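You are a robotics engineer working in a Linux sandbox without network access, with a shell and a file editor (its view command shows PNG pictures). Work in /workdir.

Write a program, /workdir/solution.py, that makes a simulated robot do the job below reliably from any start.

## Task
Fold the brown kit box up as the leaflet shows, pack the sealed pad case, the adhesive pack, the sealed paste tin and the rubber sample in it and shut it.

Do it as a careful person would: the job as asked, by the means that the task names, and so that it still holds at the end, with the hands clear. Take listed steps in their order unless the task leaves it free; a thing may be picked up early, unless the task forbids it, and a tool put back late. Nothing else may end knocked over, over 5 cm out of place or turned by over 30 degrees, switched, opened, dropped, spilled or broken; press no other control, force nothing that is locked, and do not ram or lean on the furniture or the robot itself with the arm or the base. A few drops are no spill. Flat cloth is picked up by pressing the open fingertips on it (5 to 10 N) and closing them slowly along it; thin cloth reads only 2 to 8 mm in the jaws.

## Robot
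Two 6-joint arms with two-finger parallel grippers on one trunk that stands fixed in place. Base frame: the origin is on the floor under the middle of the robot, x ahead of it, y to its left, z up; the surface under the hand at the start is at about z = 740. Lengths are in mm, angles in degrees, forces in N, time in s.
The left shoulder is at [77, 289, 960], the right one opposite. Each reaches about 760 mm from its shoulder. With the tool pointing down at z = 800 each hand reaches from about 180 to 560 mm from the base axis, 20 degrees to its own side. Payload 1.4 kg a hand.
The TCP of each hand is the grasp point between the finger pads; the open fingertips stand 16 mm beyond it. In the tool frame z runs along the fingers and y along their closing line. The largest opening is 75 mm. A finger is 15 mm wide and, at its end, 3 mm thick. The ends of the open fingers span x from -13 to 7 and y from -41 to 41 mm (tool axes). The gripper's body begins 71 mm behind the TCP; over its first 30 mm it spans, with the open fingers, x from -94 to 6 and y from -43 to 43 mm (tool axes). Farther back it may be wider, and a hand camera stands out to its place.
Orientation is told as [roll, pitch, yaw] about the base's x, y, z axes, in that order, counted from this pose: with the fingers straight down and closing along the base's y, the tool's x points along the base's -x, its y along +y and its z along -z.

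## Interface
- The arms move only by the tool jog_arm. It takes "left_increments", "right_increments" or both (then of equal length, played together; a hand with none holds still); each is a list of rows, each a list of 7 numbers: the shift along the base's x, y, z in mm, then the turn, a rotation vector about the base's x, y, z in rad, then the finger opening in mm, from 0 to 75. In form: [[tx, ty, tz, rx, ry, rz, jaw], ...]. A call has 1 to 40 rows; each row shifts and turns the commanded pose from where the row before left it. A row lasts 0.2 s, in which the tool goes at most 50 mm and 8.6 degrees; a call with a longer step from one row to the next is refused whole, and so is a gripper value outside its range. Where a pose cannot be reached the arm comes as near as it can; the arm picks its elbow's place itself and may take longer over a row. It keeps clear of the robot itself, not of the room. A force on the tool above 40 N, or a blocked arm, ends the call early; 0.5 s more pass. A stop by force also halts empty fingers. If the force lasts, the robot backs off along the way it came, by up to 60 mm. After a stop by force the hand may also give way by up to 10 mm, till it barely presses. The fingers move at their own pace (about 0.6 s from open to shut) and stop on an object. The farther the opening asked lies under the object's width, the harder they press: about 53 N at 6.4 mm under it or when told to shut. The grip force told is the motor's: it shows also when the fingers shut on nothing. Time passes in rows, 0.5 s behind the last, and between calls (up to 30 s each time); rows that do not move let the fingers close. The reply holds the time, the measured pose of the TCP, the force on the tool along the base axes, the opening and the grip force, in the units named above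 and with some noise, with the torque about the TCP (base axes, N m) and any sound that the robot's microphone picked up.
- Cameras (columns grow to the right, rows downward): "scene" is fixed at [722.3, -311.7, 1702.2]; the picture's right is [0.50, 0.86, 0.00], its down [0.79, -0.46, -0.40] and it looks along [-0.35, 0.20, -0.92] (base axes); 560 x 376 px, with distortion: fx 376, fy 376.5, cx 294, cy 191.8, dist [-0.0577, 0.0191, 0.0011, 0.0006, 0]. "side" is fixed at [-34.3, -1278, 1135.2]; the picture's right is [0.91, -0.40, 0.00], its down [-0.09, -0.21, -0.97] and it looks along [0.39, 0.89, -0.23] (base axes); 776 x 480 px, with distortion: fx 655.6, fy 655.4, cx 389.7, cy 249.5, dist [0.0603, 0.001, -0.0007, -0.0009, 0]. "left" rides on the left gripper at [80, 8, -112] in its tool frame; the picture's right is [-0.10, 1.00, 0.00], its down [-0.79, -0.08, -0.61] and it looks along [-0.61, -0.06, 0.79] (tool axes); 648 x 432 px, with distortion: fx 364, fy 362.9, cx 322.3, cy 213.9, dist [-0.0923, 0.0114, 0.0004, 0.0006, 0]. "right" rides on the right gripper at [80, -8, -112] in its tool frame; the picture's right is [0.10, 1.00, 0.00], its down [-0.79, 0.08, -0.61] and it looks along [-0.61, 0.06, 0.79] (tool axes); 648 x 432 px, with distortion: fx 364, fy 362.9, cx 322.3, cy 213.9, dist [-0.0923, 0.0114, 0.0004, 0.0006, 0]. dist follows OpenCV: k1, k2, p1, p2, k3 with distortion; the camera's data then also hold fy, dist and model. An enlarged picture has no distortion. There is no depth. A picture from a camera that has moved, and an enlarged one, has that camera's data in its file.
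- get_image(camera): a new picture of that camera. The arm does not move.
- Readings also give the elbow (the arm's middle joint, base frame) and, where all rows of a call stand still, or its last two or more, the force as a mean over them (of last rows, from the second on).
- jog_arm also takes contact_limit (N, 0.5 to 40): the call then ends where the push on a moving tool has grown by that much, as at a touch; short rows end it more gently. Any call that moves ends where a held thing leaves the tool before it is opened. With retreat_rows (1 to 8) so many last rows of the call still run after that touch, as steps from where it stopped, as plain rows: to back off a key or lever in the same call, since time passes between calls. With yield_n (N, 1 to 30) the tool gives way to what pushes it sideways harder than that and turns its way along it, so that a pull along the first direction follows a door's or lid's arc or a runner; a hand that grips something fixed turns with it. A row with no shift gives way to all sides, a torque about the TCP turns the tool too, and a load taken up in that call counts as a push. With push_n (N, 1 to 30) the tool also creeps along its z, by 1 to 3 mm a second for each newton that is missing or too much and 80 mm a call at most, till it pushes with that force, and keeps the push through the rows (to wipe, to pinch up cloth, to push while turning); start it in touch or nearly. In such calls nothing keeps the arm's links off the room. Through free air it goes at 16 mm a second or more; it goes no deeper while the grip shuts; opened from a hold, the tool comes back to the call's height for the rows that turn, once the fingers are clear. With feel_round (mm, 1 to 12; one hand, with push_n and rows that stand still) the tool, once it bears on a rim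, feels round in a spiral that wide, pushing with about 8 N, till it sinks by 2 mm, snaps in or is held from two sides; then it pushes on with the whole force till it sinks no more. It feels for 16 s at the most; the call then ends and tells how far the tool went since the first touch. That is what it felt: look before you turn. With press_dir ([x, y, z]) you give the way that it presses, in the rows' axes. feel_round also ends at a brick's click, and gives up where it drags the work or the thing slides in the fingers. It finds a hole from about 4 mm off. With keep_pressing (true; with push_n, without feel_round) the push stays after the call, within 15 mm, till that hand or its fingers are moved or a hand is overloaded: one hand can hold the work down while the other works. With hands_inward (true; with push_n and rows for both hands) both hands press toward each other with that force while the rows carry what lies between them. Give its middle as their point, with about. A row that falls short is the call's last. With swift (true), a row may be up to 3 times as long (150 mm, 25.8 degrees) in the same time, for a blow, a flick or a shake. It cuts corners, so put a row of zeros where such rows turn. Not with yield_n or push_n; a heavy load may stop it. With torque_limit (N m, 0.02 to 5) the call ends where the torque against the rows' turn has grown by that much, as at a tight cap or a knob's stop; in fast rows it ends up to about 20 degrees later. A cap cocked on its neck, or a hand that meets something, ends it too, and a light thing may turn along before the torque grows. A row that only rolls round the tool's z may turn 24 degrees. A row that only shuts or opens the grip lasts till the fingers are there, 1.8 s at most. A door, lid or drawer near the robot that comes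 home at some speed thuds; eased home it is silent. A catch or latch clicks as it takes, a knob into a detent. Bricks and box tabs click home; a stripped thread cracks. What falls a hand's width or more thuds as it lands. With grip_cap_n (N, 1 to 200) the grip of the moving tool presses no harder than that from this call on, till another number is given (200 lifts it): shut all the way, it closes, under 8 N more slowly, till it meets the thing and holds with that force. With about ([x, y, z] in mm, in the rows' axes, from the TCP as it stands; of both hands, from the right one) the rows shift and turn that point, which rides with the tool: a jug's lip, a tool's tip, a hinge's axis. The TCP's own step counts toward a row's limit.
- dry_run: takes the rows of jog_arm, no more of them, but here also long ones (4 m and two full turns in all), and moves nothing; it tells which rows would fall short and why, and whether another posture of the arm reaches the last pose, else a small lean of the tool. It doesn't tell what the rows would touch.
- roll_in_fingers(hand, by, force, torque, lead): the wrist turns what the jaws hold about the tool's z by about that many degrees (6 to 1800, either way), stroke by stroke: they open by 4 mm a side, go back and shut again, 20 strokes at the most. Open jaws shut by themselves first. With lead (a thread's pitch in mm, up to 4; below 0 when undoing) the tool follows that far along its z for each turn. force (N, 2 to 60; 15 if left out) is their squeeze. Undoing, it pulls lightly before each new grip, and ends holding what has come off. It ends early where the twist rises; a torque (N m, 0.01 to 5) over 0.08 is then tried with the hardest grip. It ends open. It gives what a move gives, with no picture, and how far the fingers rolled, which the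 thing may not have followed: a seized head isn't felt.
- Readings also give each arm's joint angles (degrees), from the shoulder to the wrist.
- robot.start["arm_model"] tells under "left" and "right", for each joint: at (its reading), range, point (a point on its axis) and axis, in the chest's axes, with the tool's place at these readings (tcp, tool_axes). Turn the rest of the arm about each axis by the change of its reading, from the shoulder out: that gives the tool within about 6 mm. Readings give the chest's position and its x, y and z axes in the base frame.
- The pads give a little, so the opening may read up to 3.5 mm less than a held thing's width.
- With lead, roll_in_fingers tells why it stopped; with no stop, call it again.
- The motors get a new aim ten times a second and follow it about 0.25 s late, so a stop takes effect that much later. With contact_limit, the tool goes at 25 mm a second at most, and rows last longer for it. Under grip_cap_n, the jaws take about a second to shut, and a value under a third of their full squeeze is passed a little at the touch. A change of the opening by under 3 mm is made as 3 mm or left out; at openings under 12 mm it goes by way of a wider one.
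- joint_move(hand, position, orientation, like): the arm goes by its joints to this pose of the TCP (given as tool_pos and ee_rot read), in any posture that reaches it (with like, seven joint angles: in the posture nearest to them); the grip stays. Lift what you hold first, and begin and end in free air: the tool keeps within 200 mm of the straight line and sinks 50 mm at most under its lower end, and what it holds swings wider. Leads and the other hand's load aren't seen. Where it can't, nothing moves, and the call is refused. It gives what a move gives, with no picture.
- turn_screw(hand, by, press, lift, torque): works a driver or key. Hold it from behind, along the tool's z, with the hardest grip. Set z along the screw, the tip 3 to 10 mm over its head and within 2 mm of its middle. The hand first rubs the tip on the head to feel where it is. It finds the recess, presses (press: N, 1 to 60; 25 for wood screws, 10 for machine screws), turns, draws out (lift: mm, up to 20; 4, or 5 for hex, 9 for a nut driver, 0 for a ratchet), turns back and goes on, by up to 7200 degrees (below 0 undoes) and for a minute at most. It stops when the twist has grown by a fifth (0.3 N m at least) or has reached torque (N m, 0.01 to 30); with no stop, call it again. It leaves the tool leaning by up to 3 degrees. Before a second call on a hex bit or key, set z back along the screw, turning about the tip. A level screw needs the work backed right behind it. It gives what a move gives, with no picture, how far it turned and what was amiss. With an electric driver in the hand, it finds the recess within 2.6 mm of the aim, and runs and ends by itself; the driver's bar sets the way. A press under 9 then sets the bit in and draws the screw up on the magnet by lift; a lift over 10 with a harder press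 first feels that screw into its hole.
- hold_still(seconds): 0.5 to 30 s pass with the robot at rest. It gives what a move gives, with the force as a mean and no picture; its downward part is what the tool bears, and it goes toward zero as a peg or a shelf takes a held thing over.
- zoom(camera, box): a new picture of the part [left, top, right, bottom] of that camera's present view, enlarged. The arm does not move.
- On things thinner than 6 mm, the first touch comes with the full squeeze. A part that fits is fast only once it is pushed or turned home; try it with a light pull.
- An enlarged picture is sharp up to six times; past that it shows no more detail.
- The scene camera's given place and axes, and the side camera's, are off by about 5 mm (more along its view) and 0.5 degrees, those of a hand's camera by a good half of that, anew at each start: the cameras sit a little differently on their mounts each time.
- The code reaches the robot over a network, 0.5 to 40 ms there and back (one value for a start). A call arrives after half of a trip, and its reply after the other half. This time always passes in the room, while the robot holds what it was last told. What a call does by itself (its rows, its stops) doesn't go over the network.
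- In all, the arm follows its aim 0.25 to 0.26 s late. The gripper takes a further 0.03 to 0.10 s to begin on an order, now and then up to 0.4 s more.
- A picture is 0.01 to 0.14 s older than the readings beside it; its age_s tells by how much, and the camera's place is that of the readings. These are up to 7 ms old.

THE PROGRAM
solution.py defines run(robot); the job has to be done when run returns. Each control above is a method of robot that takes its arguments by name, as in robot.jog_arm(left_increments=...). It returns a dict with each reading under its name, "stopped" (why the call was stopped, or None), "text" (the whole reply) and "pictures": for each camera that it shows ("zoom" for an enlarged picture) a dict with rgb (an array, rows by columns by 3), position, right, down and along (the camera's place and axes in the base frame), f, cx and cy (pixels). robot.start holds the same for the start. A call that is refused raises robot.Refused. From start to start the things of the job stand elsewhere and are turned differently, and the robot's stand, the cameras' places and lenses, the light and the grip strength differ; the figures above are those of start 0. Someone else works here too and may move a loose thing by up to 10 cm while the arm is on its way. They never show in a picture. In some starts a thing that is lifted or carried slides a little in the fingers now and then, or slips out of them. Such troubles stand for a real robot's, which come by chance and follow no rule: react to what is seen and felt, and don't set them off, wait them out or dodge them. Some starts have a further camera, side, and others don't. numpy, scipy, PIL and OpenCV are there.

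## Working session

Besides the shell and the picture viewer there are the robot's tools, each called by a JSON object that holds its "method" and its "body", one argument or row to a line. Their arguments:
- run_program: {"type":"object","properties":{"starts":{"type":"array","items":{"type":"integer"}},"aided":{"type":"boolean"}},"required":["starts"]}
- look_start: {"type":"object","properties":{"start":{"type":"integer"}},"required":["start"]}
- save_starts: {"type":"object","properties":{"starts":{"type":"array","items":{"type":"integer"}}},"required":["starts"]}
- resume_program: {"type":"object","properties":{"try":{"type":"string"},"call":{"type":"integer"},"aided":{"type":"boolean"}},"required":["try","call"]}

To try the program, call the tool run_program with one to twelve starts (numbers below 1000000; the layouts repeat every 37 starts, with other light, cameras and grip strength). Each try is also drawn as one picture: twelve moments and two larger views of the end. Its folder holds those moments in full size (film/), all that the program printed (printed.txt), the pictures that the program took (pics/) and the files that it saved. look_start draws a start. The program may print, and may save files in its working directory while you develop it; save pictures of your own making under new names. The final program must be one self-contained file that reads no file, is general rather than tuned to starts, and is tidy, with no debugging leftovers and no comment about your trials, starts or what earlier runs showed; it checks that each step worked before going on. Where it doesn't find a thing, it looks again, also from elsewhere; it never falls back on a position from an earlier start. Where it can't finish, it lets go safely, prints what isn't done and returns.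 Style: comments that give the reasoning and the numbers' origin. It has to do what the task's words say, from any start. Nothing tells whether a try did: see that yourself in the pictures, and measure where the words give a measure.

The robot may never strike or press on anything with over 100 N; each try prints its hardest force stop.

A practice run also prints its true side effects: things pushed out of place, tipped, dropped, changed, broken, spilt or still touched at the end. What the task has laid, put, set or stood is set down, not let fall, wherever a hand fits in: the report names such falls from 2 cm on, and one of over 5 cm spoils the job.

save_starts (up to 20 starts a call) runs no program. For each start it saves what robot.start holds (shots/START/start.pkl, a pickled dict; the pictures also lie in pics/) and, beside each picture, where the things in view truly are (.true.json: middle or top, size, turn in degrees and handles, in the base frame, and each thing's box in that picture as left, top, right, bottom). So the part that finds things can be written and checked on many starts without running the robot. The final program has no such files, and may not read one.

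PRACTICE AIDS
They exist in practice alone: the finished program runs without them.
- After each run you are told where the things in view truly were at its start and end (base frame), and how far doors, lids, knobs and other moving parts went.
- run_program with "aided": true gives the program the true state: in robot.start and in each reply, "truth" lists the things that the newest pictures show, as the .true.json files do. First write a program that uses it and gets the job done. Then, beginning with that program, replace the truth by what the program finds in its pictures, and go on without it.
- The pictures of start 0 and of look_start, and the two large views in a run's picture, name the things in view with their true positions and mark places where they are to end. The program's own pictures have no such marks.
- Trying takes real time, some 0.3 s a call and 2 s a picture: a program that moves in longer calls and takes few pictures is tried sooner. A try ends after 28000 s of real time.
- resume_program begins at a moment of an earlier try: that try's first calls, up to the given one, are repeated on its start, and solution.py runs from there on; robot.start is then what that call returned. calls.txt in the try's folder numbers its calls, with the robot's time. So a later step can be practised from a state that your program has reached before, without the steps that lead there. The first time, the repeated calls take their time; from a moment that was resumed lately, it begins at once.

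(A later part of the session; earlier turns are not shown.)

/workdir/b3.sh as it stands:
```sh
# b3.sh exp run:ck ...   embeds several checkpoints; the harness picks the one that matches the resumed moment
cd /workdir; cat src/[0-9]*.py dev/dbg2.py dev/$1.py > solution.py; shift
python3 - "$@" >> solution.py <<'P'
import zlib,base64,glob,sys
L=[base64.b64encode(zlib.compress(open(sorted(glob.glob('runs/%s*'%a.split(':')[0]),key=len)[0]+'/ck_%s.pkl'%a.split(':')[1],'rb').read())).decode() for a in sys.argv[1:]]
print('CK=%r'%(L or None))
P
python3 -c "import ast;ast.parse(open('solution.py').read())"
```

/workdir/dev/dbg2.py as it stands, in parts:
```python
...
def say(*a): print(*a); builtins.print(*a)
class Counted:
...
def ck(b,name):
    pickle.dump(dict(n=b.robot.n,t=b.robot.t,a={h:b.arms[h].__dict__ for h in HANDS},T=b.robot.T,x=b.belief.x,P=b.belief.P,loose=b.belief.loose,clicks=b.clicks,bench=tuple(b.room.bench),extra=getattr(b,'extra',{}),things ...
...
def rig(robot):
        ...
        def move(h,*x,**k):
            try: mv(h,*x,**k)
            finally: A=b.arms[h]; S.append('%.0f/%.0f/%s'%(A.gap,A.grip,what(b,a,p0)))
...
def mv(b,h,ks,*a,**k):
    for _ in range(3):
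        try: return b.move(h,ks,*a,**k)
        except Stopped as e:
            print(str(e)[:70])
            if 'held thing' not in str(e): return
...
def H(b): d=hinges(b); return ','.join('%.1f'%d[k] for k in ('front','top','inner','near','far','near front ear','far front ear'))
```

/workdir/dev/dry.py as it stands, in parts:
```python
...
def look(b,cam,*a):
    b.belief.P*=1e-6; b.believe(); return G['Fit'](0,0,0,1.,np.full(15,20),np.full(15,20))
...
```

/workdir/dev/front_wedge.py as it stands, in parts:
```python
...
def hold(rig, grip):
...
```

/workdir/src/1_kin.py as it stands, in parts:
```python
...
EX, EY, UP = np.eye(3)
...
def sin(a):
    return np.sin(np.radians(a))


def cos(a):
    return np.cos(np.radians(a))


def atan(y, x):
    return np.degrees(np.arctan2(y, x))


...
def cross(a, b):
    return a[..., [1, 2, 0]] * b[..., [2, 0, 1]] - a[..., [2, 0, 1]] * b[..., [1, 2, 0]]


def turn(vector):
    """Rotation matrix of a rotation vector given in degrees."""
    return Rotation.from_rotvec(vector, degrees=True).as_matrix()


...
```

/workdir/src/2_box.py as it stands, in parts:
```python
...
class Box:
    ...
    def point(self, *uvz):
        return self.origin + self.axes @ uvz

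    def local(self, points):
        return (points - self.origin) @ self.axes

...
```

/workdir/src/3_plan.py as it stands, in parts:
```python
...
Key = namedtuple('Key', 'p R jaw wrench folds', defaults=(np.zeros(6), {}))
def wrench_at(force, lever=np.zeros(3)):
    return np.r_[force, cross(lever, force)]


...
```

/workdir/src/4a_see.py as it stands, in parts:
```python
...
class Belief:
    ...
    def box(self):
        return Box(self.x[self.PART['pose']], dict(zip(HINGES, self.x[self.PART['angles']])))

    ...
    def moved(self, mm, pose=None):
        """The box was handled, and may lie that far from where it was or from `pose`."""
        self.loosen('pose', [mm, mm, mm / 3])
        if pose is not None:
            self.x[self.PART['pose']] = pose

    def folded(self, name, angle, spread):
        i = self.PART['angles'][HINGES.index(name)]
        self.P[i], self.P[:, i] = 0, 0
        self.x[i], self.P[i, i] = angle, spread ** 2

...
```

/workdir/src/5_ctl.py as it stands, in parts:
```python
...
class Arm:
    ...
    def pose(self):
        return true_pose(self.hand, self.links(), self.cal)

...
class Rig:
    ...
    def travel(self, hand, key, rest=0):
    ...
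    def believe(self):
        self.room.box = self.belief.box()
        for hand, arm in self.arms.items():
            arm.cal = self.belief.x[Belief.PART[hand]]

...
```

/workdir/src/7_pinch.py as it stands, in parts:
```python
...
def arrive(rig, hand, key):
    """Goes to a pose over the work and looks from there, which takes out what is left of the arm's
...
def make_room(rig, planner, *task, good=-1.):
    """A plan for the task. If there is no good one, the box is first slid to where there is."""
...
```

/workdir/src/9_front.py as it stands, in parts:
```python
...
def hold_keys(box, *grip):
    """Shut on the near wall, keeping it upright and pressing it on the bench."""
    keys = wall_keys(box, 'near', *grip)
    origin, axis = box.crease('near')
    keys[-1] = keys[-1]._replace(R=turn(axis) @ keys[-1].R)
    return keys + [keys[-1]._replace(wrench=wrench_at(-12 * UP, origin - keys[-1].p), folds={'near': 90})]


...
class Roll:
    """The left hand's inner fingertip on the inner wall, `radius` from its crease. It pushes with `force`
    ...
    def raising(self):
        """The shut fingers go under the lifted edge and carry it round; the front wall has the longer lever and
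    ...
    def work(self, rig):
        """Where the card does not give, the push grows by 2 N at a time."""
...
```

```bash
cd /workdir; cat runs/096_start21/log.txt | cut -c1-480 | grep -v "^CK" | grep -v "look"
```

```text
== find the blank  [ 432. -237.  -10.] [ 432. -239.  -10.]
Lift far ('right', 60, 1, 40) | 67/0/0 66/0/0 48/14/0 48/13/41 48/13/19 75/0/13 => 13 d -6 1 0 t72
Climb far ('right', 0, 1, 59) | 69/0/13 69/0/13 7/50/66 2/50/87 2/50/87 3/50/142 2/50/93 60/0/87 60/0/87 => 87 d 7 3 0 t106
Lift near ('right', 0, 1, 40) | 67/0/0 67/0/0 54/14/0 52/0/15 53/0/15 75/0/15 => 15 d -1 1 0 t129
Climb near ('right', 0, 1, 34) | 69/0/15 69/0/15 22/50/40 2/50/86 2/50/87 2/50/122 2/50/91 60/0/71 60/0/71 => 71 d -1 -1 0 t160
== raise the side walls near=71 far=86 ffe=-12 fbe=-13 [ 428. -234.  -10.] [ 431. -235.  -10.]
Lift top ('right', -50, 1, 40) | 74/0/0,-0,-0 74/0/-0,0,-0 61/14/-0,1,-0 58/2/-0,31,15 59/4/-0,18,5 75/0/-0,11,1 => -0,11,1 d 0 2 0 t182
Lift top ('right', -50, 1, 40) | 75/0/-0,11,1 74/0/-0,11,1 61/9/-0,11,1 59/0/-0,43,13 61/6/-0,27,6 75/0/-0,18,0 => -0,18,0 d 0 3 0 t204
ear nfe ('right', -1, 0) | 50/0/0,71,y0 2/50/-1,89,y-1 3/50/146,90,y-3 2/50/90,90,y-2 40/0/84,71,y-2 40/0/84,71,y-2 => 84,71,y-2 d -2 -1 -2 t232
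ear nbe ('right', -1, 0) | 50/0/0,71,y0 2/51/-1,89,y1 2/50/165,89,y2 2/50/91,90,y2 40/0/91,72,y2 40/0/91,72,y2 => 91,72,y2 d -1 2 2 t265
right hand: right hand out of reach, approached as far as the arm can: row 1 (row 1: the arm can't take that pose from this posture; short by 0.0 mm and 3.0 degrees)
ear fbe ('right', 1, 0) | 52/0/-12,85,y0 2/50/-14,88,y0 2/50/161,89,y-4 2/50/89,88,y-4 40/0/88,87,y-4 75/0/88,87,y-4 75/0/88,87,y-4 => 88,87,y-4 d 2 4 -4 t300
shift [ 420. -204.    0.] ('near', 0, 1, 0) | 75/0/71 2/50/90 2/50/90 74/0/72 74/0/72 => 72 d -7 16 13 t316
ear ffe ('right', 1, 15) | 49/0/-12,87,y0 2/50/1,88,y1 2/50/136,84,y11 2/50/81,84,y11 40/0/78,84,y11 40/0/78,84,y11 => 78,84,y11 d 5 -19 11 t345
== fold the ears in top=17 near=71 nfe=83 nbe=91 far=84 ffe=78 fbe=88 [ 426. -224.   10.] [ 428. -228.   10.]
shift [ 400. -207.    0.] ('near', 0, 1, 0) | 75/0/71 2/50/90 2/50/89 75/0/72 75/0/72 => 72 d -21 19 -10 t366
roll_front (-30, -15) (-25, 1, -30) (74, 10, 10, -90, 18) n184 [ 406. -207.    1.]
    r75 0,17,0 | r2 -0,17,0 | r2 -0,17,0 | l0 -0,17,0 | l0 -0,17,0 | l0 -0,18,0 | l0 6,41,11 | l0 20,41,10 | l0 52,34,6 | l15 80,29,4 | l36 90,28,4 | l39 90,44,9 | l32 91,56,14 | l32 91,64,13 | l50 90,70,12 | l51 90,70,13 | l51 90,71,14 | l51 90,73,20 | l45 89,73,41 | l36 89,74,62 | l36 89,74,71 | l24 89,79,85 | l12 90,70,107 | left hand: stopped in row 3 (left hand): the held thing left the tool; the commanded pose is now the measured one
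r0 90,70,110 | r0 90,71,109 |    SOUND heard click, click 440.1
=> 90,84,95 d 2 0 -1 t454
== roll the front wall over front=90 top=90 inner=89 near=89 nfe=90 nbe=91 far=89 ffe=90 fbe=88 [ 408. -206.   -0.] [ 409. -209.   -1.]
Lift nw ('right', 0, -1, 40) | 59/0/0 59/1/0 45/14/0 43/0/14 43/0/14 75/0/14 => 14 d -1 -1 0 t499
Lift nw ('right', 0, -1, 40) | 59/0/14 59/0/14 45/14/15 45/0/26 45/0/20 75/0/20 => 20 d -1 -1 0 t522
Lift fw ('right', 0, 1, 40) | 60/0/0 60/0/0 45/12/0 44/0/15 44/0/15 75/0/15 => 15 d 1 0 0 t546
the far wing panel was not caught
Climb fw ('right', 0, 1, 59) | 61/0/15 61/0/15 0/39/4 0/39/4 0/39/4 75/0/5 75/0/11 => 11 d -24 16 -8 t570
Lift fw ('right', 0, 1, 40) | 58/0/11 58/0/11 45/9/12 44/0/55 45/6/31 75/0/25 => 25 d 0 -1 0 t594
Climb fw ('right', 0, -1, 46) | 59/0/25 59/0/25 2/50/87 2/50/88 2/50/88 2/50/136 2/50/92 60/0/80 60/0/80 => 80 d 3 -1 0 t628
Lift flap ('right', 0, -1, 40) | 59/0/1 59/0/1 46/13/1 45/0/17 46/0/17 75/0/17 => 17 d 0 -2 0 t655
Climb flap ('right', 55, -1, 2) | 62/0/17 62/0/17 6/50/68 2/50/86 2/50/86 2/50/91 2/49/90 60/0/52 60/0/52 => 52 d 2 12 1 t684
Climb fw ('right', -30, -1, 52) | 59/0/79 59/0/79 2/50/90 2/50/88 2/50/88 2/50/142 2/50/92 60/0/85 60/0/85 => 85 d 3 -2 0 t716
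shift [ 358. -248.    0.] ('far', 0, 1, 0) | 73/0/89 2/50/89 2/50/89 75/0/89 75/0/89 => 89 d -37 -61 8 t743
Climb nw ('right', 30, -1, 40) | 60/0/20 60/0/20 2/50/85 2/50/87 2/50/87 2/50/129 2/50/91 60/0/76 60/0/76 => 76 d -3 1 1 t775
Flatten nw ('right', 30, -1, 40) | 75/0/76 75/0/76 74/0/78 69/0/86 61/0/92 54/0/103 45/0/115 38/0/124 31/0/133 24/0/148 21/0/160 62/0/95 75/0/95 => 95 d -1 0 0 t815
== fold the wings and the flap front=90 top=90 inner=89 flap=52 near=89 nfe=90 nbe=91 nw=95 far=89 ffe=90 fbe=88 fw=84 [ 351. -246.    2.] [ 351. -249.    1.]
shift [ 418. -148.    0.] ('far', 0, 1, 0) | 75/0/89 2/50/89 2/50/89 75/0/89 75/0/89 => 89 d 69 95 -1 t837
lift_lid -15 (-38, 84) n454 [ 419. -152.    1.]
    l50 -0,0,52 | l9 0,0,52 | l9 -2,0,52 | r0 -2,15,48 | r0 -2,4,47 | l9 40,4,47 | l50 40,4,47 | l50 40,4,47 | => 40,4,47 d 6 0 0 t887
== raise the lid front=90 top=88 inner=92 back=40 lid=4 flap=47 near=89 nfe=90 nbe=91 nw=95 far=89 ffe=90 fbe=90 fw=84 [ 424. -152.    1.] [ 426. -154.    0.]
shift [398. -98.   0.] ('near', 0, 1, 0) | 75/0/89 2/50/90 2/50/90 75/0/90 75/0/90 => 90 d -26 52 0 t919
carry pad case[429.  64. -43.] left 25 46 -43 pad case[ 439. -138.  338.] 338 n482 [399. -99.   0.]
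    l74  | l74  | l47  | l46  | l46  | l46  | l46  | l56  | l56  | =>  d 0 0 0 t953
    true [430.  61. 749. 137.] -> [ 434. -138.  752.  157.] hoped [ 439. -138.  338.]
carry adhesive pack[550.   1. -42.] left 25 32 -42 adhesive pack[439. -73. 315.] 315 n507 [ 399. -103.    0.]
    l58  | l58  | l32  | l32  | l32  | l32  | l32  | l42  | l42  | =>  d 0 0 0 t993
    true [551.   1. 750. 138.] -> [437. -71. 753. 134.] hoped [440. -74. 315.]
carry paste tin[ 328.   18. -158.] right 15 46 80 paste tin[ 361. -142.   45.] 45 n528 [ 401. -102.    0.]
    =>  d 0 0 0 t1005
    true [329.  17. 749.  84.] -> [329.  17. 749.  84.] hoped [ 328.   18. -158.]
carry paste tin[ 329.   17. -293.] right 15 46 80 paste tin[ 361. -144.   45.] 45 n538 [ 400. -104.    0.]
    =>  d 0 0 0 t1030
    true [329.  17. 749.  84.] -> [329.  17. 749.  84.] hoped [ 329.   17. -293.]
carry paste tin[328.  13.  -5.] left 35 46 -77 paste tin[ 361. -144.  338.] 338 n549 [ 400. -104.    0.]
    =>  d 0 0 0 t1054
    true [329.  17. 749.  84.] -> [329.  17. 749.  84.] hoped [328.  13.  -5.]
carry paste tin[330.  14.  -3.] left 35 46 -77 paste tin[ 361. -144.  338.] 338 n553 [ 400. -104.    0.]
    =>  d 0 0 0 t1064
    true [329.  17. 749.  84.] -> [329.  17. 749.  84.] hoped [330.  14.  -3.]
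carry paste tin[ 329.   16. -158.] right 15 46 80 paste tin[ 361. -145.   45.] 45 n562 [ 401. -105.    0.]
    =>  d 0 0 0 t1085
    true [329.  17. 749.  84.] -> [329.  17. 749.  84.] hoped [ 329.   16. -158.]
carry paste tin[ 329.   15. -158.] right 15 46 80 paste tin[ 361. -145.   45.] 45 n573 [ 401. -105.    0.]
    =>  d 0 0 0 t1112
    true [329.  17. 749.  84.] -> [329.  17. 749.  84.] hoped [ 329.   15. -158.]
carry paste tin[330.  12.   0.] left 35 46 -77 paste tin[ 361. -145.  338.] 338 n579 [ 401. -105.    0.]
    =>  d 0 0 0 t1127
    true [329.  17. 749.  84.] -> [329.  17. 749.  84.] hoped [330.  12.   0.]
trouble: the paste tin does not get into the box
carry paste tin[ 330.   15. -323.] right 15 46 79 paste tin[ 361. -145.   45.] 45 n594 [ 401. -105.    0.]
    =>  d 0 0 0 t1159
    true [329.  17. 749.  84.] -> [329.  17. 749.  84.] hoped [ 330.   15. -323.]
carry paste tin[330.  14.   8.] right 15 46 79 paste tin[ 361. -145.   45.] 45 n599 [ 401. -105.    0.]
    =>  d 0 0 0 t1179
    true [329.  17. 749.  84.] -> [329.  17. 749.  84.] hoped [330.  14.   8.]
carry paste tin[329.  12. -18.] left 35 46 -77 paste tin[ 361. -145.  338.] 338 n605 [ 401. -105.    0.]
    =>  d 0 0 0 t1193
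    true [329.  17. 749.  84.] -> [329.  17. 749.  84.] hoped [329.  12. -18.]
carry paste tin[330.  10. -18.] left 35 46 -77 paste tin[ 362. -145.  338.] 338 n614 [ 401. -105.    0.]
    =>  d 0 0 0 t1208
    true [329.  17. 749.  84.] -> [329.  17. 749.  84.] hoped [330.  10. -18.]
carry paste tin[330.  11.  -5.] left 35 46 -77 paste tin[ 362. -145.  338.] 338 n618 [ 401. -105.    0.]
    =>  d 0 0 0 t1215
    true [329.  17. 749.  84.] -> [329.  17. 749.  84.] hoped [330.  11.  -5.]
carry paste tin[333.   9.   5.] left 35 46 -77 paste tin[ 362. -145.  338.] 338 n622 [ 401. -105.    0.]
    =>  d 0 0 0 t1223
    true [329.  17. 749.  84.] -> [329.  17. 749.  84.] hoped [333.   9.   5.]
carry paste tin[331.   8.  -1.] left 35 46 -77 paste tin[ 362. -146.  338.] 338 n631 [ 402. -105.    0.]
    =>  d 0 0 0 t1236
    true [329.  17. 749.  84.] -> [329.  17. 749.  84.] hoped [331.   8.  -1.]
trouble: the paste tin does not get into the box
carry paste tin[ 331.   14. -383.] right 15 46 79 paste tin[ 362. -145.   45.] 45 n645 [ 402. -105.    0.]
    =>  d 0 0 0 t1267
    true [329.  17. 749.  84.] -> [329.  17. 749.  84.] hoped [ 331.   14. -383.]
carry paste tin[331.  12.  -2.] left 35 46 -77 paste tin[ 362. -145.  338.] 338 n651 [ 402. -105.    0.]
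    =>  d 0 0 0 t1281
    true [329.  17. 749.  84.] -> [329.  17. 749.  84.] hoped [331.  12.  -2.]
carry paste tin[329.  11.  -5.] left 35 46 -77 paste tin[ 362. -145.  338.] 338 n655 [ 402. -105.    0.]
    =>  d 0 0 0 t1288
    true [329.  17. 749.  84.] -> [329.  17. 749.  84.] hoped [329.  11.  -5.]
carry paste tin[330.   9.  17.] left 35 46 -77 paste tin[ 362. -146.  338.] 338 n659 [ 402. -105.    0.]
    =>  d 0 0 0 t1295
    true [329.  17. 749.  84.] -> [329.  17. 749.  84.] hoped [330.   9.  17.]
carry paste tin[329.  11.  -1.] left 35 46 -77 paste tin[ 362. -146.  338.] 338 n668 [ 402. -106.    0.]
    =>  d 0 0 0 t1314
    true [329.  17. 749.  84.] -> [329.  17. 749.  84.] hoped [329.  11.  -1.]
carry paste tin[330.  10.   8.] left 35 46 -77 paste tin[ 362. -146.  338.] 338 n672 [ 402. -106.    0.]
    =>  d 0 0 0 t1322
    true [329.  17. 749.  84.] -> [329.  17. 749.  84.] hoped [330.  10.   8.]
carry paste tin[327.  13.   1.] left 35 46 -77 paste tin[ 362. -146.  338.] 338 n676 [ 402. -106.    0.]
    =>  d 0 0 0 t1331
    true [329.  17. 749.  84.] -> [329.  17. 749.  84.] hoped [327.  13.   1.]
trouble: the paste tin does not get into the box
STOP pack the four things the paste tin does not get into the box
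```

View /workdir/runs/096_start0/film.png

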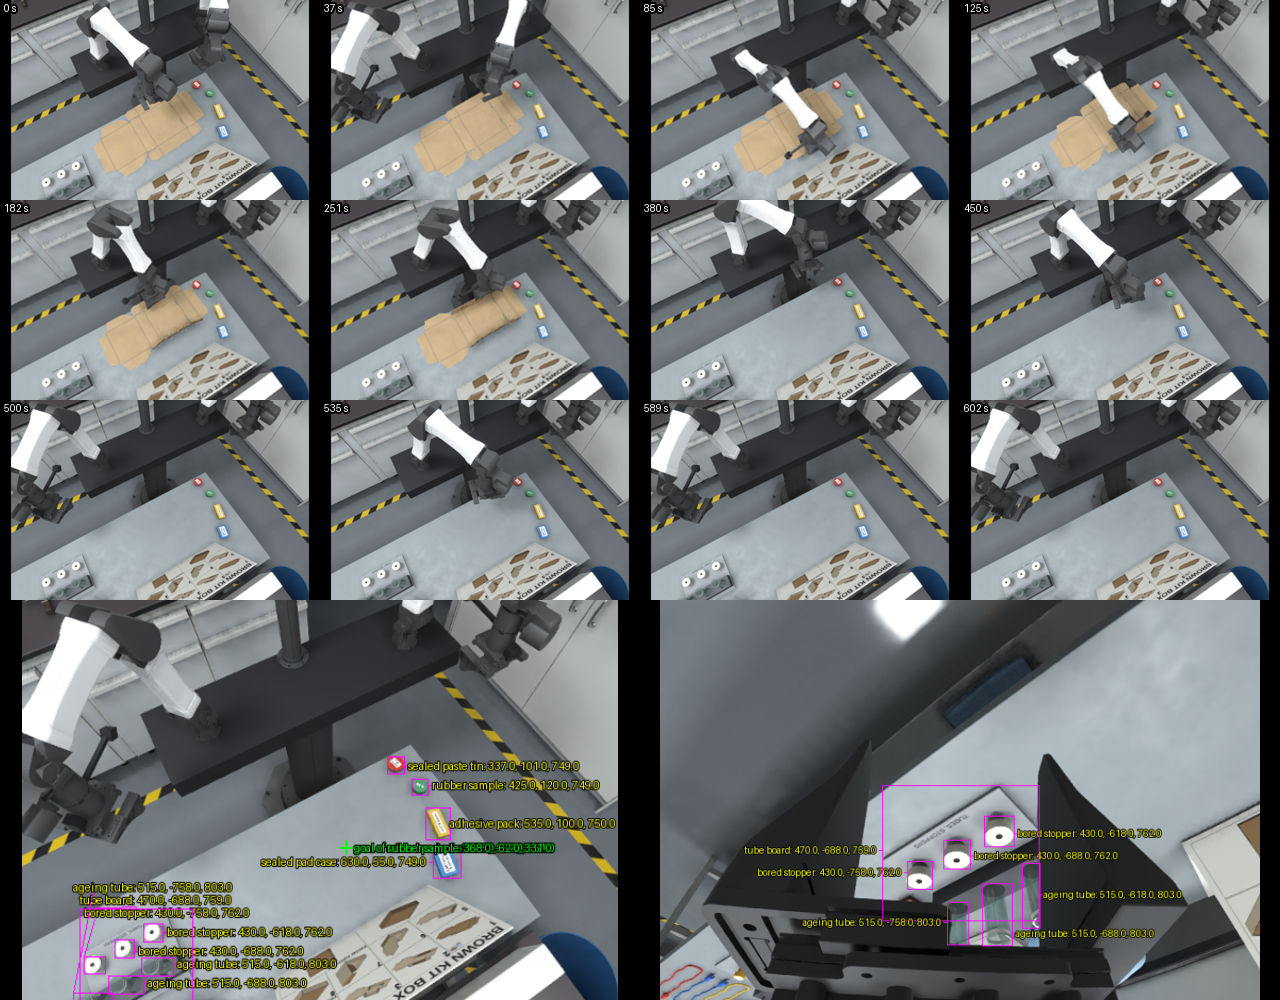

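```bash
cd /workdir; grep -h "^CK" runs/096_start{33,16,10,21,0}/log.txt | tr '\n' ';'; echo; cat src/9c_pack.py src/4b_things.py
```

```text
CK 1 30 t48;CK 2 94 t160;CK 3 197 t404;CK 4 260 t537;CK 5 383 t801;CK fail 435 t976;CK 1 30 t49;CK 2 115 t206;CK 3 251 t516;CK fail 565 t1128;CK 1 30 t48;CK 2 92 t160;CK 3 175 t341;CK fail 476 t942;CK 1 30 t49;CK 2 94 t160;CK 3 175 t345;CK 4 247 t477;CK 5 445 t815;CK 6 471 t887;CK fail 680 t1334;CK 1 30 t48;CK 2 151 t256;CK fail 265 t589;


# ---------------------------------------------------------------- packing

FLOOR = TABLE + CARD
# Wings, flap and back ears come down along the walls; this much of the floor (least and most u, v) stays free.
FREE = np.array([[-84, -81], [84, 72]])
CELLS = (40, -40), (-40, -40), (40, 29), (-40, 29)    # the hardest to reach first
SQUEEZE = 10.    # holds many times a thing's weight, and spares a light carton
CARRY = 72.    # clears the walls, which are 56 mm high
TILTS = 15, 25, 5, 35, -10, 42, -22, 48


def room_inside(box, thing):
    rim = box.local(thing.rim())[:, :2]
    return min((rim - FREE[0]).min(), (FREE[1] - rim).min())


def azimuth_of(hand, point):
    return atan(*(point - shoulder(hand))[1::-1])


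def round_thing(thing, azimuth, tilt, jaw, up=0.):
    """The fingertips low on either side of a thing. The hand tilts only about the fingers' closing line."""
    R = tool(azimuth, tilt, azimuth)
    height = thing.middle[2] - thing.size[2] / 2 + 4 + 6 * abs(sin(tilt)) + up
    return Key((thing.middle + 5 * R[:, 2]) * [1, 1, 0] + height * UP, R, jaw)


def pick_keys(thing, azimuth, tilt, width):
    wide = min(75, width + 26)
    over = round_thing(thing, azimuth, tilt, 75, 20)
    return [over._replace(p=over.p - 60 * over.R[:, 2])] + [round_thing(thing, azimuth, tilt, jaw, up) for jaw, up in
                                                            ((wide, 26), (wide, 0), (width, 0), (width, CARRY))]


def put_keys(thing, azimuth, tilt, width):
    keys = [round_thing(thing, azimuth, tilt, jaw, up) for jaw, up in ((width, CARRY), (width, 10), (width, -1), (width + 10, 0), (width + 10, CARRY))]
    keys[2] = keys[2]._replace(wrench=wrench_at(-2 * UP))
    return keys


def ways_round(hand, thing):
    """(cost, azimuth of the hand, the thing's turn in it, its width between the fingers). The shutting
    fingers turn a square thing that they meet a little askew."""
    ahead, (length, width, _) = azimuth_of(hand, thing.middle), thing.size
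    if KINDS[thing.name].round:
        return [(abs(spin) / 45, ahead + spin, 0, width) for spin in (0, 30, -30, 60, -60, 90, -90, 110, -110)]
    ways = [(thing.pose[2] - twist + skew, twist, length if twist % 180 else width, skew)
            for twist in (0, 90, 180, 270) for skew in (0, 12, -12, 24, -24)]
    return [(abs(wrap(azimuth - ahead)) / 45 + abs(skew) / 4 + 2 * (across > 50), azimuth, twist, across) for azimuth, twist, across, skew in ways
            if abs(wrap(azimuth - ahead)) < 115 and across + abs(skew) / 3 < 65]


def plan_put(room, box, hand, name, tilt, twist, width, spots):
    """The best of these (cost, x, y, height) for setting a thing down, as (thing there, azimuth)."""
    def margin_of(put, need):
        thing = put[0]
        margin = min([other.distance(thing.rim()).min() - 3 for other in room.things.values()] + [np.inf])
        if thing.middle[2] - thing.size[2] / 2 > TABLE + 1:
            margin = min(margin, room_inside(box, thing) - 3)
        return margin if margin < need else min(margin, room.margin(hand, put_keys(*put, tilt, width), (), need, room.parked(OTHER[hand]), box))

    options = []
    for cost, *place, foot in spots:
        ahead = azimuth_of(hand, np.array([*place, foot]))
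        for azimuth in box.pose[2] + np.arange(0, 360, 22.5):
            spin = abs(wrap(azimuth - ahead))
            if spin < (115 if foot > TABLE else 25):
                options.append((cost + spin / 60, (Thing(name, [*place, azimuth + twist], foot), azimuth)))
    return best(options, margin_of)


def free_cells(room, box):
    cells = [box.point(*cell, CARD) for cell in CELLS]
    return [(2 * i, *cell) for i, cell in enumerate(cells) if all(norm((thing.middle - cell)[:2]) > 38 for thing in room.things.values())]


def free_spots(room, box):
    """Places on the bench, near the left arm and clear of everything, at which to take a thing anew."""
    spots = [np.array([x, y, TABLE]) for x in np.arange(room.bench.edge + 50, room.bench.back - 50, 40) for y in box.pose[1] + np.arange(170, 500, 40)]
    return [(abs(norm((spot - shoulder('left'))[:2]) - 440) / 30, *spot) for spot in spots
            if all(thing.distance(spot) > 60 for thing in room.things.values())]


def plan_carry(room, thing, spots):
    """The best (hand, tilt, width, azimuth at the thing, thing at its goal, azimuth there)."""
    def margin_of(way, need):
        hand, tilt, azimuth, twist, width = way
        pick = pick_keys(thing, azimuth, tilt, width)
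        margin = room.margin(hand, pick, (), need, room.parked(OTHER[hand]))
        if margin < need:
            return margin
        if (hand, tilt, twist) not in puts:
            puts[hand, tilt, twist] = plan_put(room, room.box, hand, thing.name, tilt, twist, width, spots)
        put, score = puts[hand, tilt, twist]
        if put is None:
            return -np.inf
        return min(margin, 8 + score / 2 - 4, room.margin(hand, [pick[-1], put_keys(*put, tilt, width)[0]], (), need, room.parked(OTHER[hand])))

    puts = {}
    way = best([(cost + abs(tilt - 15) / 12 + 2 * (hand == 'right'), (hand, tilt, *grip))
                for hand in HANDS for tilt in TILTS for cost, *grip in ways_round(hand, thing)], margin_of)[0]
    if way is not None:
        hand, tilt, azimuth, twist, width = way
        return hand, tilt, width, azimuth, *puts[hand, tilt, twist][0]
    return None


def plan_cells(room, box, floor, name):
    """Whether the left hand gets at every free cell."""
    def score_of(cell):
        return max(plan_put(room, box, 'left', 'paste tin', tilt, 0, 46, [(0, *cell[1:])])[1] - abs(tilt - 15) / 12 for tilt in (15, 30))

    score = 8.
    for cell in free_cells(room, box):
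        score = min(score, score_of(cell))
        if score <= floor:
            return None, floor
    return True, score


def view_of(rig, thing):
    """A hand and a pose from which its camera sees the whole thing, over the walls if it is in the box."""
    room, box, views = rig.room, rig.room.box, []
    rim = np.r_[thing.rim(1), thing.rim(-.5)]
    for hand in HANDS:
        arm, (place, axes) = rig.arms[hand], MOUNT[hand]
        for dx, dy, z, spin, tilt, side in rig.belief.random.uniform([-200, -150, 70, -110, 0, 0], [100, 150, 240, 110, 40, 360], (700, 6)):
            p = thing.middle + [dx, dy, z]
            key = Key(p, tool(azimuth_of(hand, p) + spin, tilt, side), 75)
            eye = key.p + key.R @ place
            if in_sight((np.r_[rim, 1.6 * rim - .6 * thing.middle] - eye) @ key.R @ axes).all():
                at_brim = box.local(rim + (eye - rim) * ((TABLE + 56 - rim[:, 2:]) / (eye[2] - rim[:, 2:])))
                hidden = (np.abs(at_brim[:, :2] + [0, 3]) > [88, 80]).any(1).mean() * (room_inside(box, thing) > -30)
                q, slack = link_angles(hand, key.p, key.R, arm.cal)
                if slack > 15 and (q > Q_LOW + 8).all() and (q < Q_HIGH - 8).all():
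                    views.append((norm(eye - thing.middle) + 2000 * hidden + np.abs(q - arm.goal).max() + 60 * (hand == 'right'), hand, key))
    for _, hand, key in sorted(views, key=lambda view: view[0]):
        if room.margin(hand, [key], need=15, other=room.parked(OTHER[hand])) > 15:
            return hand, key
    return None, None


def locate(rig, name):
    """Looks where the thing should be, then with the scene camera, then all over the bench and the box."""
    def seen_from(hand, key):
        if key is None:
            return False
        rig.park(OTHER[hand])
        rig.travel(hand, key, 1)
        picture = rig.picture(hand)
        rig.glance(picture)
        return name in spot(rig, picture, [name])

    room = rig.room
    if name in room.things and seen_from(*view_of(rig, room.things[name])):
        return room.things[name]
    for hand in HANDS:
        rig.park(hand)
    rig.look('scene')
    if name in spot(rig, rig.picture('scene')):
        seen_from(*view_of(rig, room.things[name]))
        return room.things[name]
    places = [room.box.point(*cell, 0)[:2] for cell in CELLS]
    places += [(room.bench.edge + x, room.box.pose[1] + y) for y in (170, 320, 470) for x in (70, 220, 370)]
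    for place in places:
        if seen_from(*view_of(rig, Thing(name, [*place, 0]))):
            return room.things[name]
    raise Trouble(f'the {name} is not to be seen')


def carry(rig, thing, hand, tilt, width, azimuth, goal, goal_azimuth):
    """Takes the thing and sets it down at its goal. Returns where it should be now."""
    room, arm = rig.room, rig.arms[hand]

    def check():
        if abs(arm.gap + 1 - width) > 6:
            raise Stopped(f'the {thing.name} is not in the fingers')

    rig.park(OTHER[hand])
    room.things[thing.name] = thing
    rig.travel(hand, pick_keys(thing, azimuth, tilt, width)[0], 1)
    picture = rig.picture(hand)
    if not spot(rig, picture, [thing.name]) and room_inside(room.box, thing) < -30:
        return thing
    seen = room.things.pop(thing.name)
    twist = 0 if KINDS[thing.name].round else wrap(2 * (seen.pose[2] - thing.pose[2])) / 2
    if norm(seen.middle - thing.middle) > 15 or abs(twist) > 12:
        return seen
    pick, planned, there = pick_keys(seen, azimuth + twist, tilt, width), room.box, seen
    try:
        rig.move(hand, pick[1:2], 16, rest=1)
        rig.move(hand, pick[2:3], 8, rest=1)
        rig.settle(hand)
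        arm.jaw = 0
        rig.move(hand, [pick[3]._replace(jaw=0)], rest=6, grip_cap_n=SQUEEZE)
        check()
        rig.move(hand, [pick[4]._replace(jaw=0)])
        check()
        there = Thing(thing.name, (seen.pose + goal.pose) / 2)
        rig.move(hand, [put_keys(goal, goal_azimuth, tilt, width)[0]._replace(jaw=0)], 16, rest=1)
        check()
        rig.belief.moved(2)
        rig.glance(rig.picture(hand))
        there = goal
        if room_inside(planned, goal) > -30:
            there = Thing(thing.name, [*room.box.point(*planned.local(goal.middle))[:2], goal.pose[2]], FLOOR)
        put = put_keys(there, goal_azimuth, tilt, width)
        rig.move(hand, [put[1]._replace(jaw=0)], 8, rest=1)
        rig.settle(hand, 1.5)
        rig.move(hand, [put[2]._replace(jaw=0)], 3, rest=2)
        arm.jaw = put[3].jaw
        rig.move(hand, put[3:4], rest=3)
        rig.move(hand, put[4:], 10)
    except Stopped as stop:
        print(stop)
        set_down(rig, hand, width)
    return there


def set_down(rig, hand, width):
    """Lowers what the hand may still hold until it stands, and only then lets go."""
    arm = rig.arms[hand]
    p, R = arm.key()[:2]
    if arm.jaw == 0 and arm.gap > 10:
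        with suppress(Stopped):
            rig.move(hand, [Key(p * [1, 1, 0] + (TABLE + 8) * UP, R, 0)], 5, contact_limit=6)
    rig.escape(hand, min(75, width + 10))


def pack(rig):
    room = rig.room
    spot(rig, rig.picture('scene'), [name for name in KINDS if name not in room.things])
    make_room(rig, plan_cells, 'packing')
    for name in KINDS:
        for _ in range(7):
            thing = locate(rig, name) if name not in room.things or room_inside(room.box, room.things[name]) > -30 or _ else room.things[name]
            if room_inside(room.box, thing) > 0:
                break
            del room.things[name]
            plan = plan_carry(room, thing, free_cells(room, room.box)) or plan_carry(room, thing, free_spots(room, room.box))
            room.things[name] = carry(rig, thing, *plan) if plan else thing
            if not plan:
                raise Trouble(f'the {name} is out of reach')
        else:
            raise Trouble(f'the {name} does not get into the box')


# ---------------------------------------------------------------- seeing the things and the bench

# Sizes as measured in pictures. A hue is the direction of (log R/G, log G/B) from the bench's grey,
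# and `tint` about half its length; the card lies at 45 degrees, between the tin and the pack.
Kind = namedtuple('Kind', 'size round hue leeway tint')
KINDS = {'pad case': Kind((62, 46, 18), False, 223, 25, .13), 'adhesive pack': Kind((75, 32, 20), False, 82, 20, .3),
         'paste tin': Kind((46, 46, 19), True, 2, 20, .22), 'rubber sample': Kind((40, 40, 18), True, 145, 25, .19)}
COMPASS = np.stack([cos(np.arange(0, 360, 15)), sin(np.arange(0, 360, 15))], 1)


class Thing:
    def __init__(self, name, pose, foot=TABLE):
        self.name, self.pose, self.size = name, np.array(pose, float), np.array(KINDS[name].size, float)
        self.middle = np.array([*pose[:2], foot + self.size[2] / 2])
        self.axes = turn(pose[2] * UP)

    def rim(self, level=0.):
        """Points round its side: at the top for level 1, at the foot for -1."""
        rim = COMPASS if KINDS[self.name].round else COMPASS / np.abs(COMPASS).max(1, keepdims=True)
        return self.middle + np.c_[rim, np.full(len(rim), level)] * self.size / 2 @ self.axes.T

    def distance(self, points):
        local = (points - self.middle) @ self.axes
        out = np.abs(local) - self.size / 2
        if KINDS[self.name].round:
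            out = np.stack([norm(local[..., :2]) - self.size[0] / 2, out[..., 2]], -1)
        return norm(np.maximum(out, 0)) + np.minimum(out.max(-1), 0)


def patches(picture, name):
    """The outlines of the patches that have this thing's colour."""
    kind, colour = KINDS[name], -np.diff(picture.logs)
    grey = (norm(colour) < .15) & (picture.light > np.log(60)) & (picture.free > 0)
    colour = colour - (np.median(colour[grey], 0) if grey.any() else 0)
    like = (np.abs(wrap(atan(colour[..., 1], colour[..., 0]) - kind.hue)) < kind.leeway) & (norm(colour) > kind.tint)
    like = cv2.morphologyEx((like & (picture.free > 0)).astype(np.uint8), cv2.MORPH_CLOSE, np.ones((5, 5)))
    outlines = cv2.findContours(like, cv2.RETR_EXTERNAL, cv2.CHAIN_APPROX_SIMPLE)[0]
    return [outline[:, 0].astype(float) for outline in outlines if cv2.contourArea(outline) > 25]


def on_level(picture, pixel, eye, axes, z):
    ray = axes @ [*((pixel - picture.centre) / picture.f), 1]
    return eye + ray * (z - eye[2]) / min(ray[2], -.05)


def find_thing(picture, eye, axes, name, foot=TABLE):
    """Fits the thing's shape to each patch by how far both reach in 24 directions. Other things of its
    colour, and the thing itself when it is partly hidden, don't fit."""
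    best = 1, None
    for outline in patches(picture, name):
        reach = (outline @ COMPASS.T).max(0) + .5
        middle = on_level(picture, (outline.min(0) + outline.max(0)) / 2, eye, axes, foot + 10)
        pixel_mm = (middle - eye) @ axes[:, 2] / picture.f
        if not 30 < np.ptp(outline, axis=0).max() * pixel_mm < 120 or np.abs(middle[:2] - [430, 0]).max() > 480:
            continue

        def misses(pose):
            thing = Thing(name, pose, foot)
            seen = (np.r_[thing.rim(1), thing.rim(-1)] - eye) @ axes
            miss = ((picture.f * seen[:, :2] / seen[:, 2:] + picture.centre) @ COMPASS.T).max(0) - reach
            return miss - np.clip(miss.mean(), -1, 1)    # blur swells or shrinks a patch by a pixel

        for yaw in [0] if KINDS[name].round else [0, 45, 90, 135]:
            fit = least_squares(misses, [*middle[:2], yaw], diff_step=1e-4, max_nfev=15)
            miss = np.sqrt(np.mean(fit.fun ** 2)) / (.8 + 1 / pixel_mm)
            if miss < best[0]:
                best = miss, Thing(name, fit.x, foot)
    return best[1]


def find_step(views, box, image, xs, ys):
    """The steps in `image` along lines across the bench, as the median over each line, where neither
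    card nor arms cover it."""
    points = np.stack(np.broadcast_arrays(xs[:, None], ys, TABLE), -1)
    bare = np.min(list(box.distances(points).values()), 0) > 12
    steps = []
    for picture, eye, axes in views:
        before, behind = (picture.pixels(points + dx * EX, eye, axes) for dx in (-5, 5))
        seen = bare & (np.minimum(sample(picture.free, before), sample(picture.free, behind)) > .99)
        steps.append(np.where(seen, sample(image(picture), behind) - sample(image(picture), before), np.nan))
    steps = [line[~np.isnan(line)] for line in np.concatenate(steps, 1)]
    return np.array([np.median(line) if len(line) > 10 else 0. for line in steps])


def find_bench(views, box):
    """The bench's edge shows as a step in brightness, and the leaflet's foot, 347 mm behind it, as one
    in colour. Both run across in front of the robot."""
    x, y = box.pose[:2]
    xs = np.arange(x - 215, x - 90, 2)
    edge = np.abs(find_step(views, box, lambda picture: picture.light, xs, np.arange(y - 330, y + 300, 6)))
    foot = find_step(views, box, lambda picture: picture.tan, xs + 347, np.arange(y - 130, y + 130, 4))
    edge = xs[(np.sqrt(edge) + 2 * np.sqrt(foot.clip(0))).argmax()]
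    return Bench(edge, edge + 347, y - 350)
```

```bash
cd /workdir
cat > dev/s1.py <<'E'
def shear_key(box,along,lean,theta,h,N,down,jaw,inward=2):
    u,v=box.axes[:,0],box.axes[:,1]
    turned=turn(theta*u)@turn(lean*v); y,z=turned@v,-turned@UP
    B=box.point(along,88,54.5); zz=-turn(theta*u)@UP
    gap=(9.4+h*sin(theta))/cos(theta); p=B+h*zz-gap/2*y
    f=.6*N*min(theta/3,1); N=N*min(theta/3,1)
    w=wrench_at(N*v-f*UP,-gap/2*y)+wrench_at(-(N+inward)*v+(f-down)*UP,B-p)
    return Key(p,np.stack([cross(y,z),y,z],1),jaw,w)
def S(b):
    A=b.arms['left']; p,R=A.pose(); l=b.room.box.local(p); y=R[:,1]@b.room.box.axes
    return '%s gap%.1f g%.0f th%.0f v%.0f z%.0f c%d'%(H(b),A.gap,A.grip,atan(y[2],y[1]),l[1],l[2],b.clicks)
def to_sandwich(b):
    room=b.room; grip,pin,press=make_room(b,plan_front,'front wall')
    arrive(b,'right',hold_keys(room.box,*pin)[0]); hold=hold_keys(room.box,*pin)
    b.move('right',hold[1:2]); b.move('right',hold[2:4],4,rest=3); b.move('right',hold[4:])
    b.belief.folded('near',89,2); b.belief.moved(3); b.believe()
    b.travel('left',Roll(room.box,*grip).raising()[0],1); b.look('left')
    Roll(room.box,*grip).work(b); b.extra['grip']=grip; b.extra['pin']=pin; ck(b,'sw')
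def run(robot):
    b=rig(robot)
    try:
        if 'grip' not in b.extra: to_sandwich(b)
        say(S(b)); grip=b.extra['grip']; box=b.room.box
        for h,N,jaw in VAR:
            mv(b,'left',[shear_key(box,*grip,0,h,0,0,9.5)],4,rest=2); say('h',h,S(b))
            mv(b,'left',[shear_key(box,*grip,0,h,0,10,jaw)],4,rest=2); say(' sq',S(b))
            for th in (3,6,9,12,16,20):
                mv(b,'left',[shear_key(box,*grip,th,h,N,10,jaw+(h*sin(th) if jaw else 0))],4,rest=2); say('  ',th,S(b))
                if b.clicks: break
            mv(b,'left',[shear_key(box,*grip,0,h,0,4,jaw)],4,rest=2); say(' back',S(b))
            if b.clicks: break
    except Exception: say(traceback.format_exc()[-900:])
VAR=[(42,30,5),(25,45,0),(12,45,0)]
E
sh b3.sh s1 096_start21:3
```

```text
(no output)
```

{"method": "resume_program", "body": {
  "try": "096_start21",
  "call": 175,
  "aided": true
}}

```text
start 21: the program ran to its end; ended at 455 s after 65 calls; force stops 0; side effects: kit box front is still touched; kit box inner is still touched; kit box right side is still touched; picture: runs/097_start21/film.png
truly, at the start (base frame, mm): brown kit box middle [432.0, -239.0, 741.0], turned 170.0 degrees; sealed pad case middle [430.0, 61.0, 749.0], turned 137.0 degrees; brown kit box inside top [431.0, -241.0, 743.0], turned 170.0 degrees; adhesive pack middle [551.0, 1.0, 750.0], turned 138.0 degrees; sealed paste tin middle [329.0, 17.0, 749.0], turned 84.0 degrees; rubber sample middle [334.0, 94.0, 749.0], turned -6.0 degrees; brown kit box right side middle [315.0, -218.0, 741.0], turned to 0.0 degrees (shut 90.0, open 0.0); brown kit box right back ear middle [296.0, -329.0, 741.0], turned to 0.0 degrees (shut 90.0, open 0.0); brown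 kit box right front ear middle [335.0, -108.0, 741.0], turned to -0.0 degrees (shut 90.0, open 0.0); brown kit box back wall middle [412.0, -351.0, 741.0], turned to -0.0 degrees (shut 90.0, open 0.0); brown kit box front wall middle [451.0, -127.0, 741.0], turned to -0.0 degrees (shut 90.0, open 0.0); brown kit box right lid wing middle [287.0, -442.0, 741.0], turned to 0.0 degrees (shut 90.0, open 0.0); brown kit box wall top middle [456.0, -98.0, 741.0], turned to -0.0 degrees (shut 90.0, open 0.0); brown kit box inner wall middle [462.0, -69.0, 741.0], turned to -0.0 degrees (shut 90.0, open 0.0); brown kit box lid middle [393.0, -457.0, 741.0], turned to 0.0 degrees (shut 90.0, open 0.0); brown kit box left side middle [548.0, -259.0, 741.0], turned to 0.0 degrees (shut 90.0, open 0.0)
truly, at the end (base frame, mm): brown kit box middle [410.0, -208.0, 741.0], turned 179.0 degrees; sealed pad case middle [430.0, 61.0, 749.0], turned 137.0 degrees; brown kit box inside top [410.0, -210.0, 743.0], turned 179.0 degrees; adhesive pack middle [551.0, 1.0, 750.0], turned 138.0 degrees; sealed paste tin middle [329.0, 17.0, 749.0], turned 84.0 degrees; rubber sample middle [334.0, 94.0, 749.0], turned -6.0 degrees; brown kit box right front ear middle [350.0, -124.0, 767.0], turned to 89.9 degrees (shut 90.0, open 0.0); brown kit box right side middle [319.0, -207.0, 768.0], turned to 91.5 degrees (shut 90.0, open 0.0); brown kit box inner wall middle [411.0, -128.0, 771.0], turned to 117.3 degrees (shut 90.0, open 0.0); brown kit box front wall middle [411.0, -122.0, 768.0], turned to 90.4 degrees (shut 90.0, open 0.0); brown kit box wall top middle [411.0, -125.0, 796.0], turned to 62.4 degrees (shut 90.0, open 0.0); brown kit box right back ear middle [348.0, -290.0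, 767.0], turned to 90.7 degrees (shut 90.0, open 0.0); brown kit box left front ear middle [474.0, -126.0, 769.0], turned to 89.9 degrees (shut 90.0, open 0.0); brown kit box back wall middle [409.0, -321.0, 742.0], turned to 0.1 degrees (shut 90.0, open 0.0); brown kit box left side middle [503.0, -209.0, 768.0], turned to 88.1 degrees (shut 90.0, open 0.0); brown kit box left back ear middle [473.0, -293.0, 769.0], turned to 88.2 degrees (shut 90.0, open 0.0)
truly, parts that move: brown kit box right side turns from 90 (shut) to 0 (open) degrees: 0 at the start, 0 to 122.7 on the way, 91.5 at the end; brown kit box right back ear turns from 90 (shut) to 0 (open) degrees: 0 at the start, -0.7 to 164.9 on the way, 90.7 at the end; brown kit box right front ear turns from 90 (shut) to 0 (open) degrees: -0 at the start, -1.2 to 147 on the way, 89.9 at the end; brown kit box back wall turns from 90 (shut) to 0 (open) degrees: -0 at the start, -0.6 to 5.1 on the way, 0.1 at the end; brown kit box front wall turns from 90 (shut) to 0 (open) degrees: -0 at the start, -0.2 to 90.5 on the way, 90.4 at the end; brown kit box right lid wing turns from 90 (shut) to 0 (open) degrees: 0 at the start, 0 to 0.3 on the way, 0.3 at the end; brown kit box wall top turns from 90 (shut) to 0 (open) degrees: -0 at the start, -0.1 to 74.4 on the way, 62.4 at the end; brown kit box inner wall turns from 90 (shut) to 0 (open) degrees: -0 at the start, -0.2 to 117.3 on the way, 117.3 at the end
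89.9,70.0,110.1,91.6,88.3,89.6,89.6 gap8.8 g32 th-0 v79 z12 c0
h 42 90.0,69.4,110.6,91.6,88.3,89.6,89.6 gap9.4 g6 th-1 v76 z11 c0
 sq 90.0,69.3,110.8,91.6,88.3,89.6,89.6 gap8.8 g29 th-1 v75 z9 c0
   3 90.0,69.3,110.8,91.6,88.3,89.6,89.6 gap9.4 g12 th3 v76 z6 c0
   6 90.4,68.1,111.8,91.4,88.3,90.0,90.0 gap11.1 g8 th6 v76 z3 c0
   9 90.5,67.8,112.1,91.4,88.3,90.0,90.0 gap11.2 g12 th6 v75 z2 c0
   12 90.5,67.9,112.1,91.4,88.3,90.0,90.0 gap11.2 g12 th6 v74 z4 c0
   16 90.1,68.0,112.0,91.4,88.2,89.7,89.7 gap14.5 g2 th7 v77 z2 c0
   20 90.1,68.0,112.0,91.4,88.2,89.7,89.7 gap17.9 g2 th7 v78 z3 c0
 back 90.3,67.1,112.9,91.4,88.2,89.8,89.8 gap8.8 g29 th6 v106 z-21 c0
h 25 90.1,66.7,113.0,91.6,88.2,89.7,89.7 gap13.6 g2 th2 v90 z7 c0
 sq 90.2,66.7,113.3,91.6,88.2,89.7,89.7 gap8.7 g41 th2 v89 z5 c0
   3 90.3,67.5,112.5,91.6,88.2,89.8,89.8 gap9.0 g42 th4 v84 z-0 c0
   6 90.4,67.7,112.4,91.6,88.2,89.8,89.9 gap9.2 g43 th2 v69 z12 c0
   9 90.4,67.6,112.4,91.6,88.2,89.8,89.9 gap9.2 g44 th5 v77 z-1 c0
   12 90.4,67.4,112.6,91.6,88.2,89.9,89.9 gap9.2 g43 th4 v75 z4 c0
   16 90.4,66.9,113.1,91.6,88.2,89.9,89.9 gap9.3 g44 th5 v76 z6 c0
   20 90.4,66.9,113.1,91.6,88.2,89.9,89.9 gap9.4 g44 th5 v76 z6 c0
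 back 90.3,65.5,114.4,91.7,88.2,89.8,89.8 gap8.6 g40 th5 v97 z15 c0
h 12 90.4,64.7,115.1,91.7,88.1,89.9,89.9 gap9.2 g20 th7 v101 z34 c0
 sq 90.3,64.5,115.3,91.7,88.1,89.8,89.9 gap8.5 g50 th6 v99 z32 c0
   3 90.4,64.9,114.9,91.6,88.2,89.9,89.9 gap8.6 g50 th6 v95 z27 c0
   6 90.5,66.8,113.1,91.6,88.2,89.9,89.9 gap9.7 g50 th2 v64 z32 c0
   9 90.5,66.7,113.2,91.6,88.2,89.9,89.9 gap9.7 g50 th6 v79 z14 c0
   12 90.5,66.7,113.3,91.6,88.2,89.9,89.9 gap9.7 g50 th7 v81 z9 c0
   16 90.5,66.7,113.3,91.6,88.2,89.9,89.9 gap9.7 g50 th6 v78 z14 c0
   20 90.5,66.6,113.3,91.6,88.2,89.9,89.9 gap9.7 g50 th6 v78 z14 c0
 back 90.4,62.4,117.3,91.5,88.1,89.9,89.9 gap8.6 g50 th3 v87 z15 c0
```

```bash
cd /workdir; grep -v "^ *[0-9]* 9\|^h \|^ sq\|^ back" runs/097_start21/log.txt | cut -c1-200; tail -32 runs/097_start21/calls.txt | cut -c1-220
```

```text
shift [ 400. -207.    0.] ('near', 0, 1, 0) | 75/0/71 2/50/90 2/50/89 75/0/72 75/0/72 => 72 d -21 20 -10 t367
left hand: stopped in row 4 (left hand): the held thing left the tool; the commanded pose is now the measured one
CK sw 213 t417
89.9,70.0,110.1,91.6,88.3,89.6,89.6 gap8.8 g32 th-0 v79 z12 c0
left hand: left hand out of reach, approached as far as the arm can: r
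left hand: left hand out of reach, approached as far as the arm can: r
left hand: left hand out of reach, approached as far as the arm can: r
left hand: left hand out of reach, approached as far as the arm can: r
left hand: stopped in row 1 (left hand): the arm was blocked; the comm
left hand: left hand out of reach, approached as far as the arm can: r
left hand: left hand out of reach, approached as far as the arm can: r
left hand: left hand out of reach, approached as far as the arm can: r
left hand: left hand out of reach, approached as far as the arm can: r
left hand: left hand out of reach, approached as far as the arm can: r
left hand: left hand out of reach, approached as far as the arm can: r
left hand: left hand out of reach, approached as far as the arm can: r
209 410.8 s jog_arm
210 412.1 s jog_arm
211 414.1 s jog_arm
212 415.9 s jog_arm
213 417.2 s jog_arm
214 418.6 s jog_arm
215 420.1 s jog_arm
216 421.5 s jog_arm
217 423.3 s jog_arm
218 424.9 s jog_arm
219 425.6 s jog_arm
220 426.9 s jog_arm
221 427.6 s jog_arm
222 429.4 s jog_arm
223 431.8 s jog_arm
224 433.4 s jog_arm
225 434.9 s jog_arm
226 436.2 s jog_arm
227 437.6 s jog_arm
228 438.2 s jog_arm
229 440.0 s jog_arm
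230 440.7 s jog_arm
231 443.1 s jog_arm
232 445.3 s jog_arm
233 446.8 s jog_arm
234 447.6 s jog_arm
235 449.7 s jog_arm
236 450.4 s jog_arm
237 451.3 s jog_arm
238 452.0 s jog_arm
239 452.8 s jog_arm
240 455.3 s jog_arm
```

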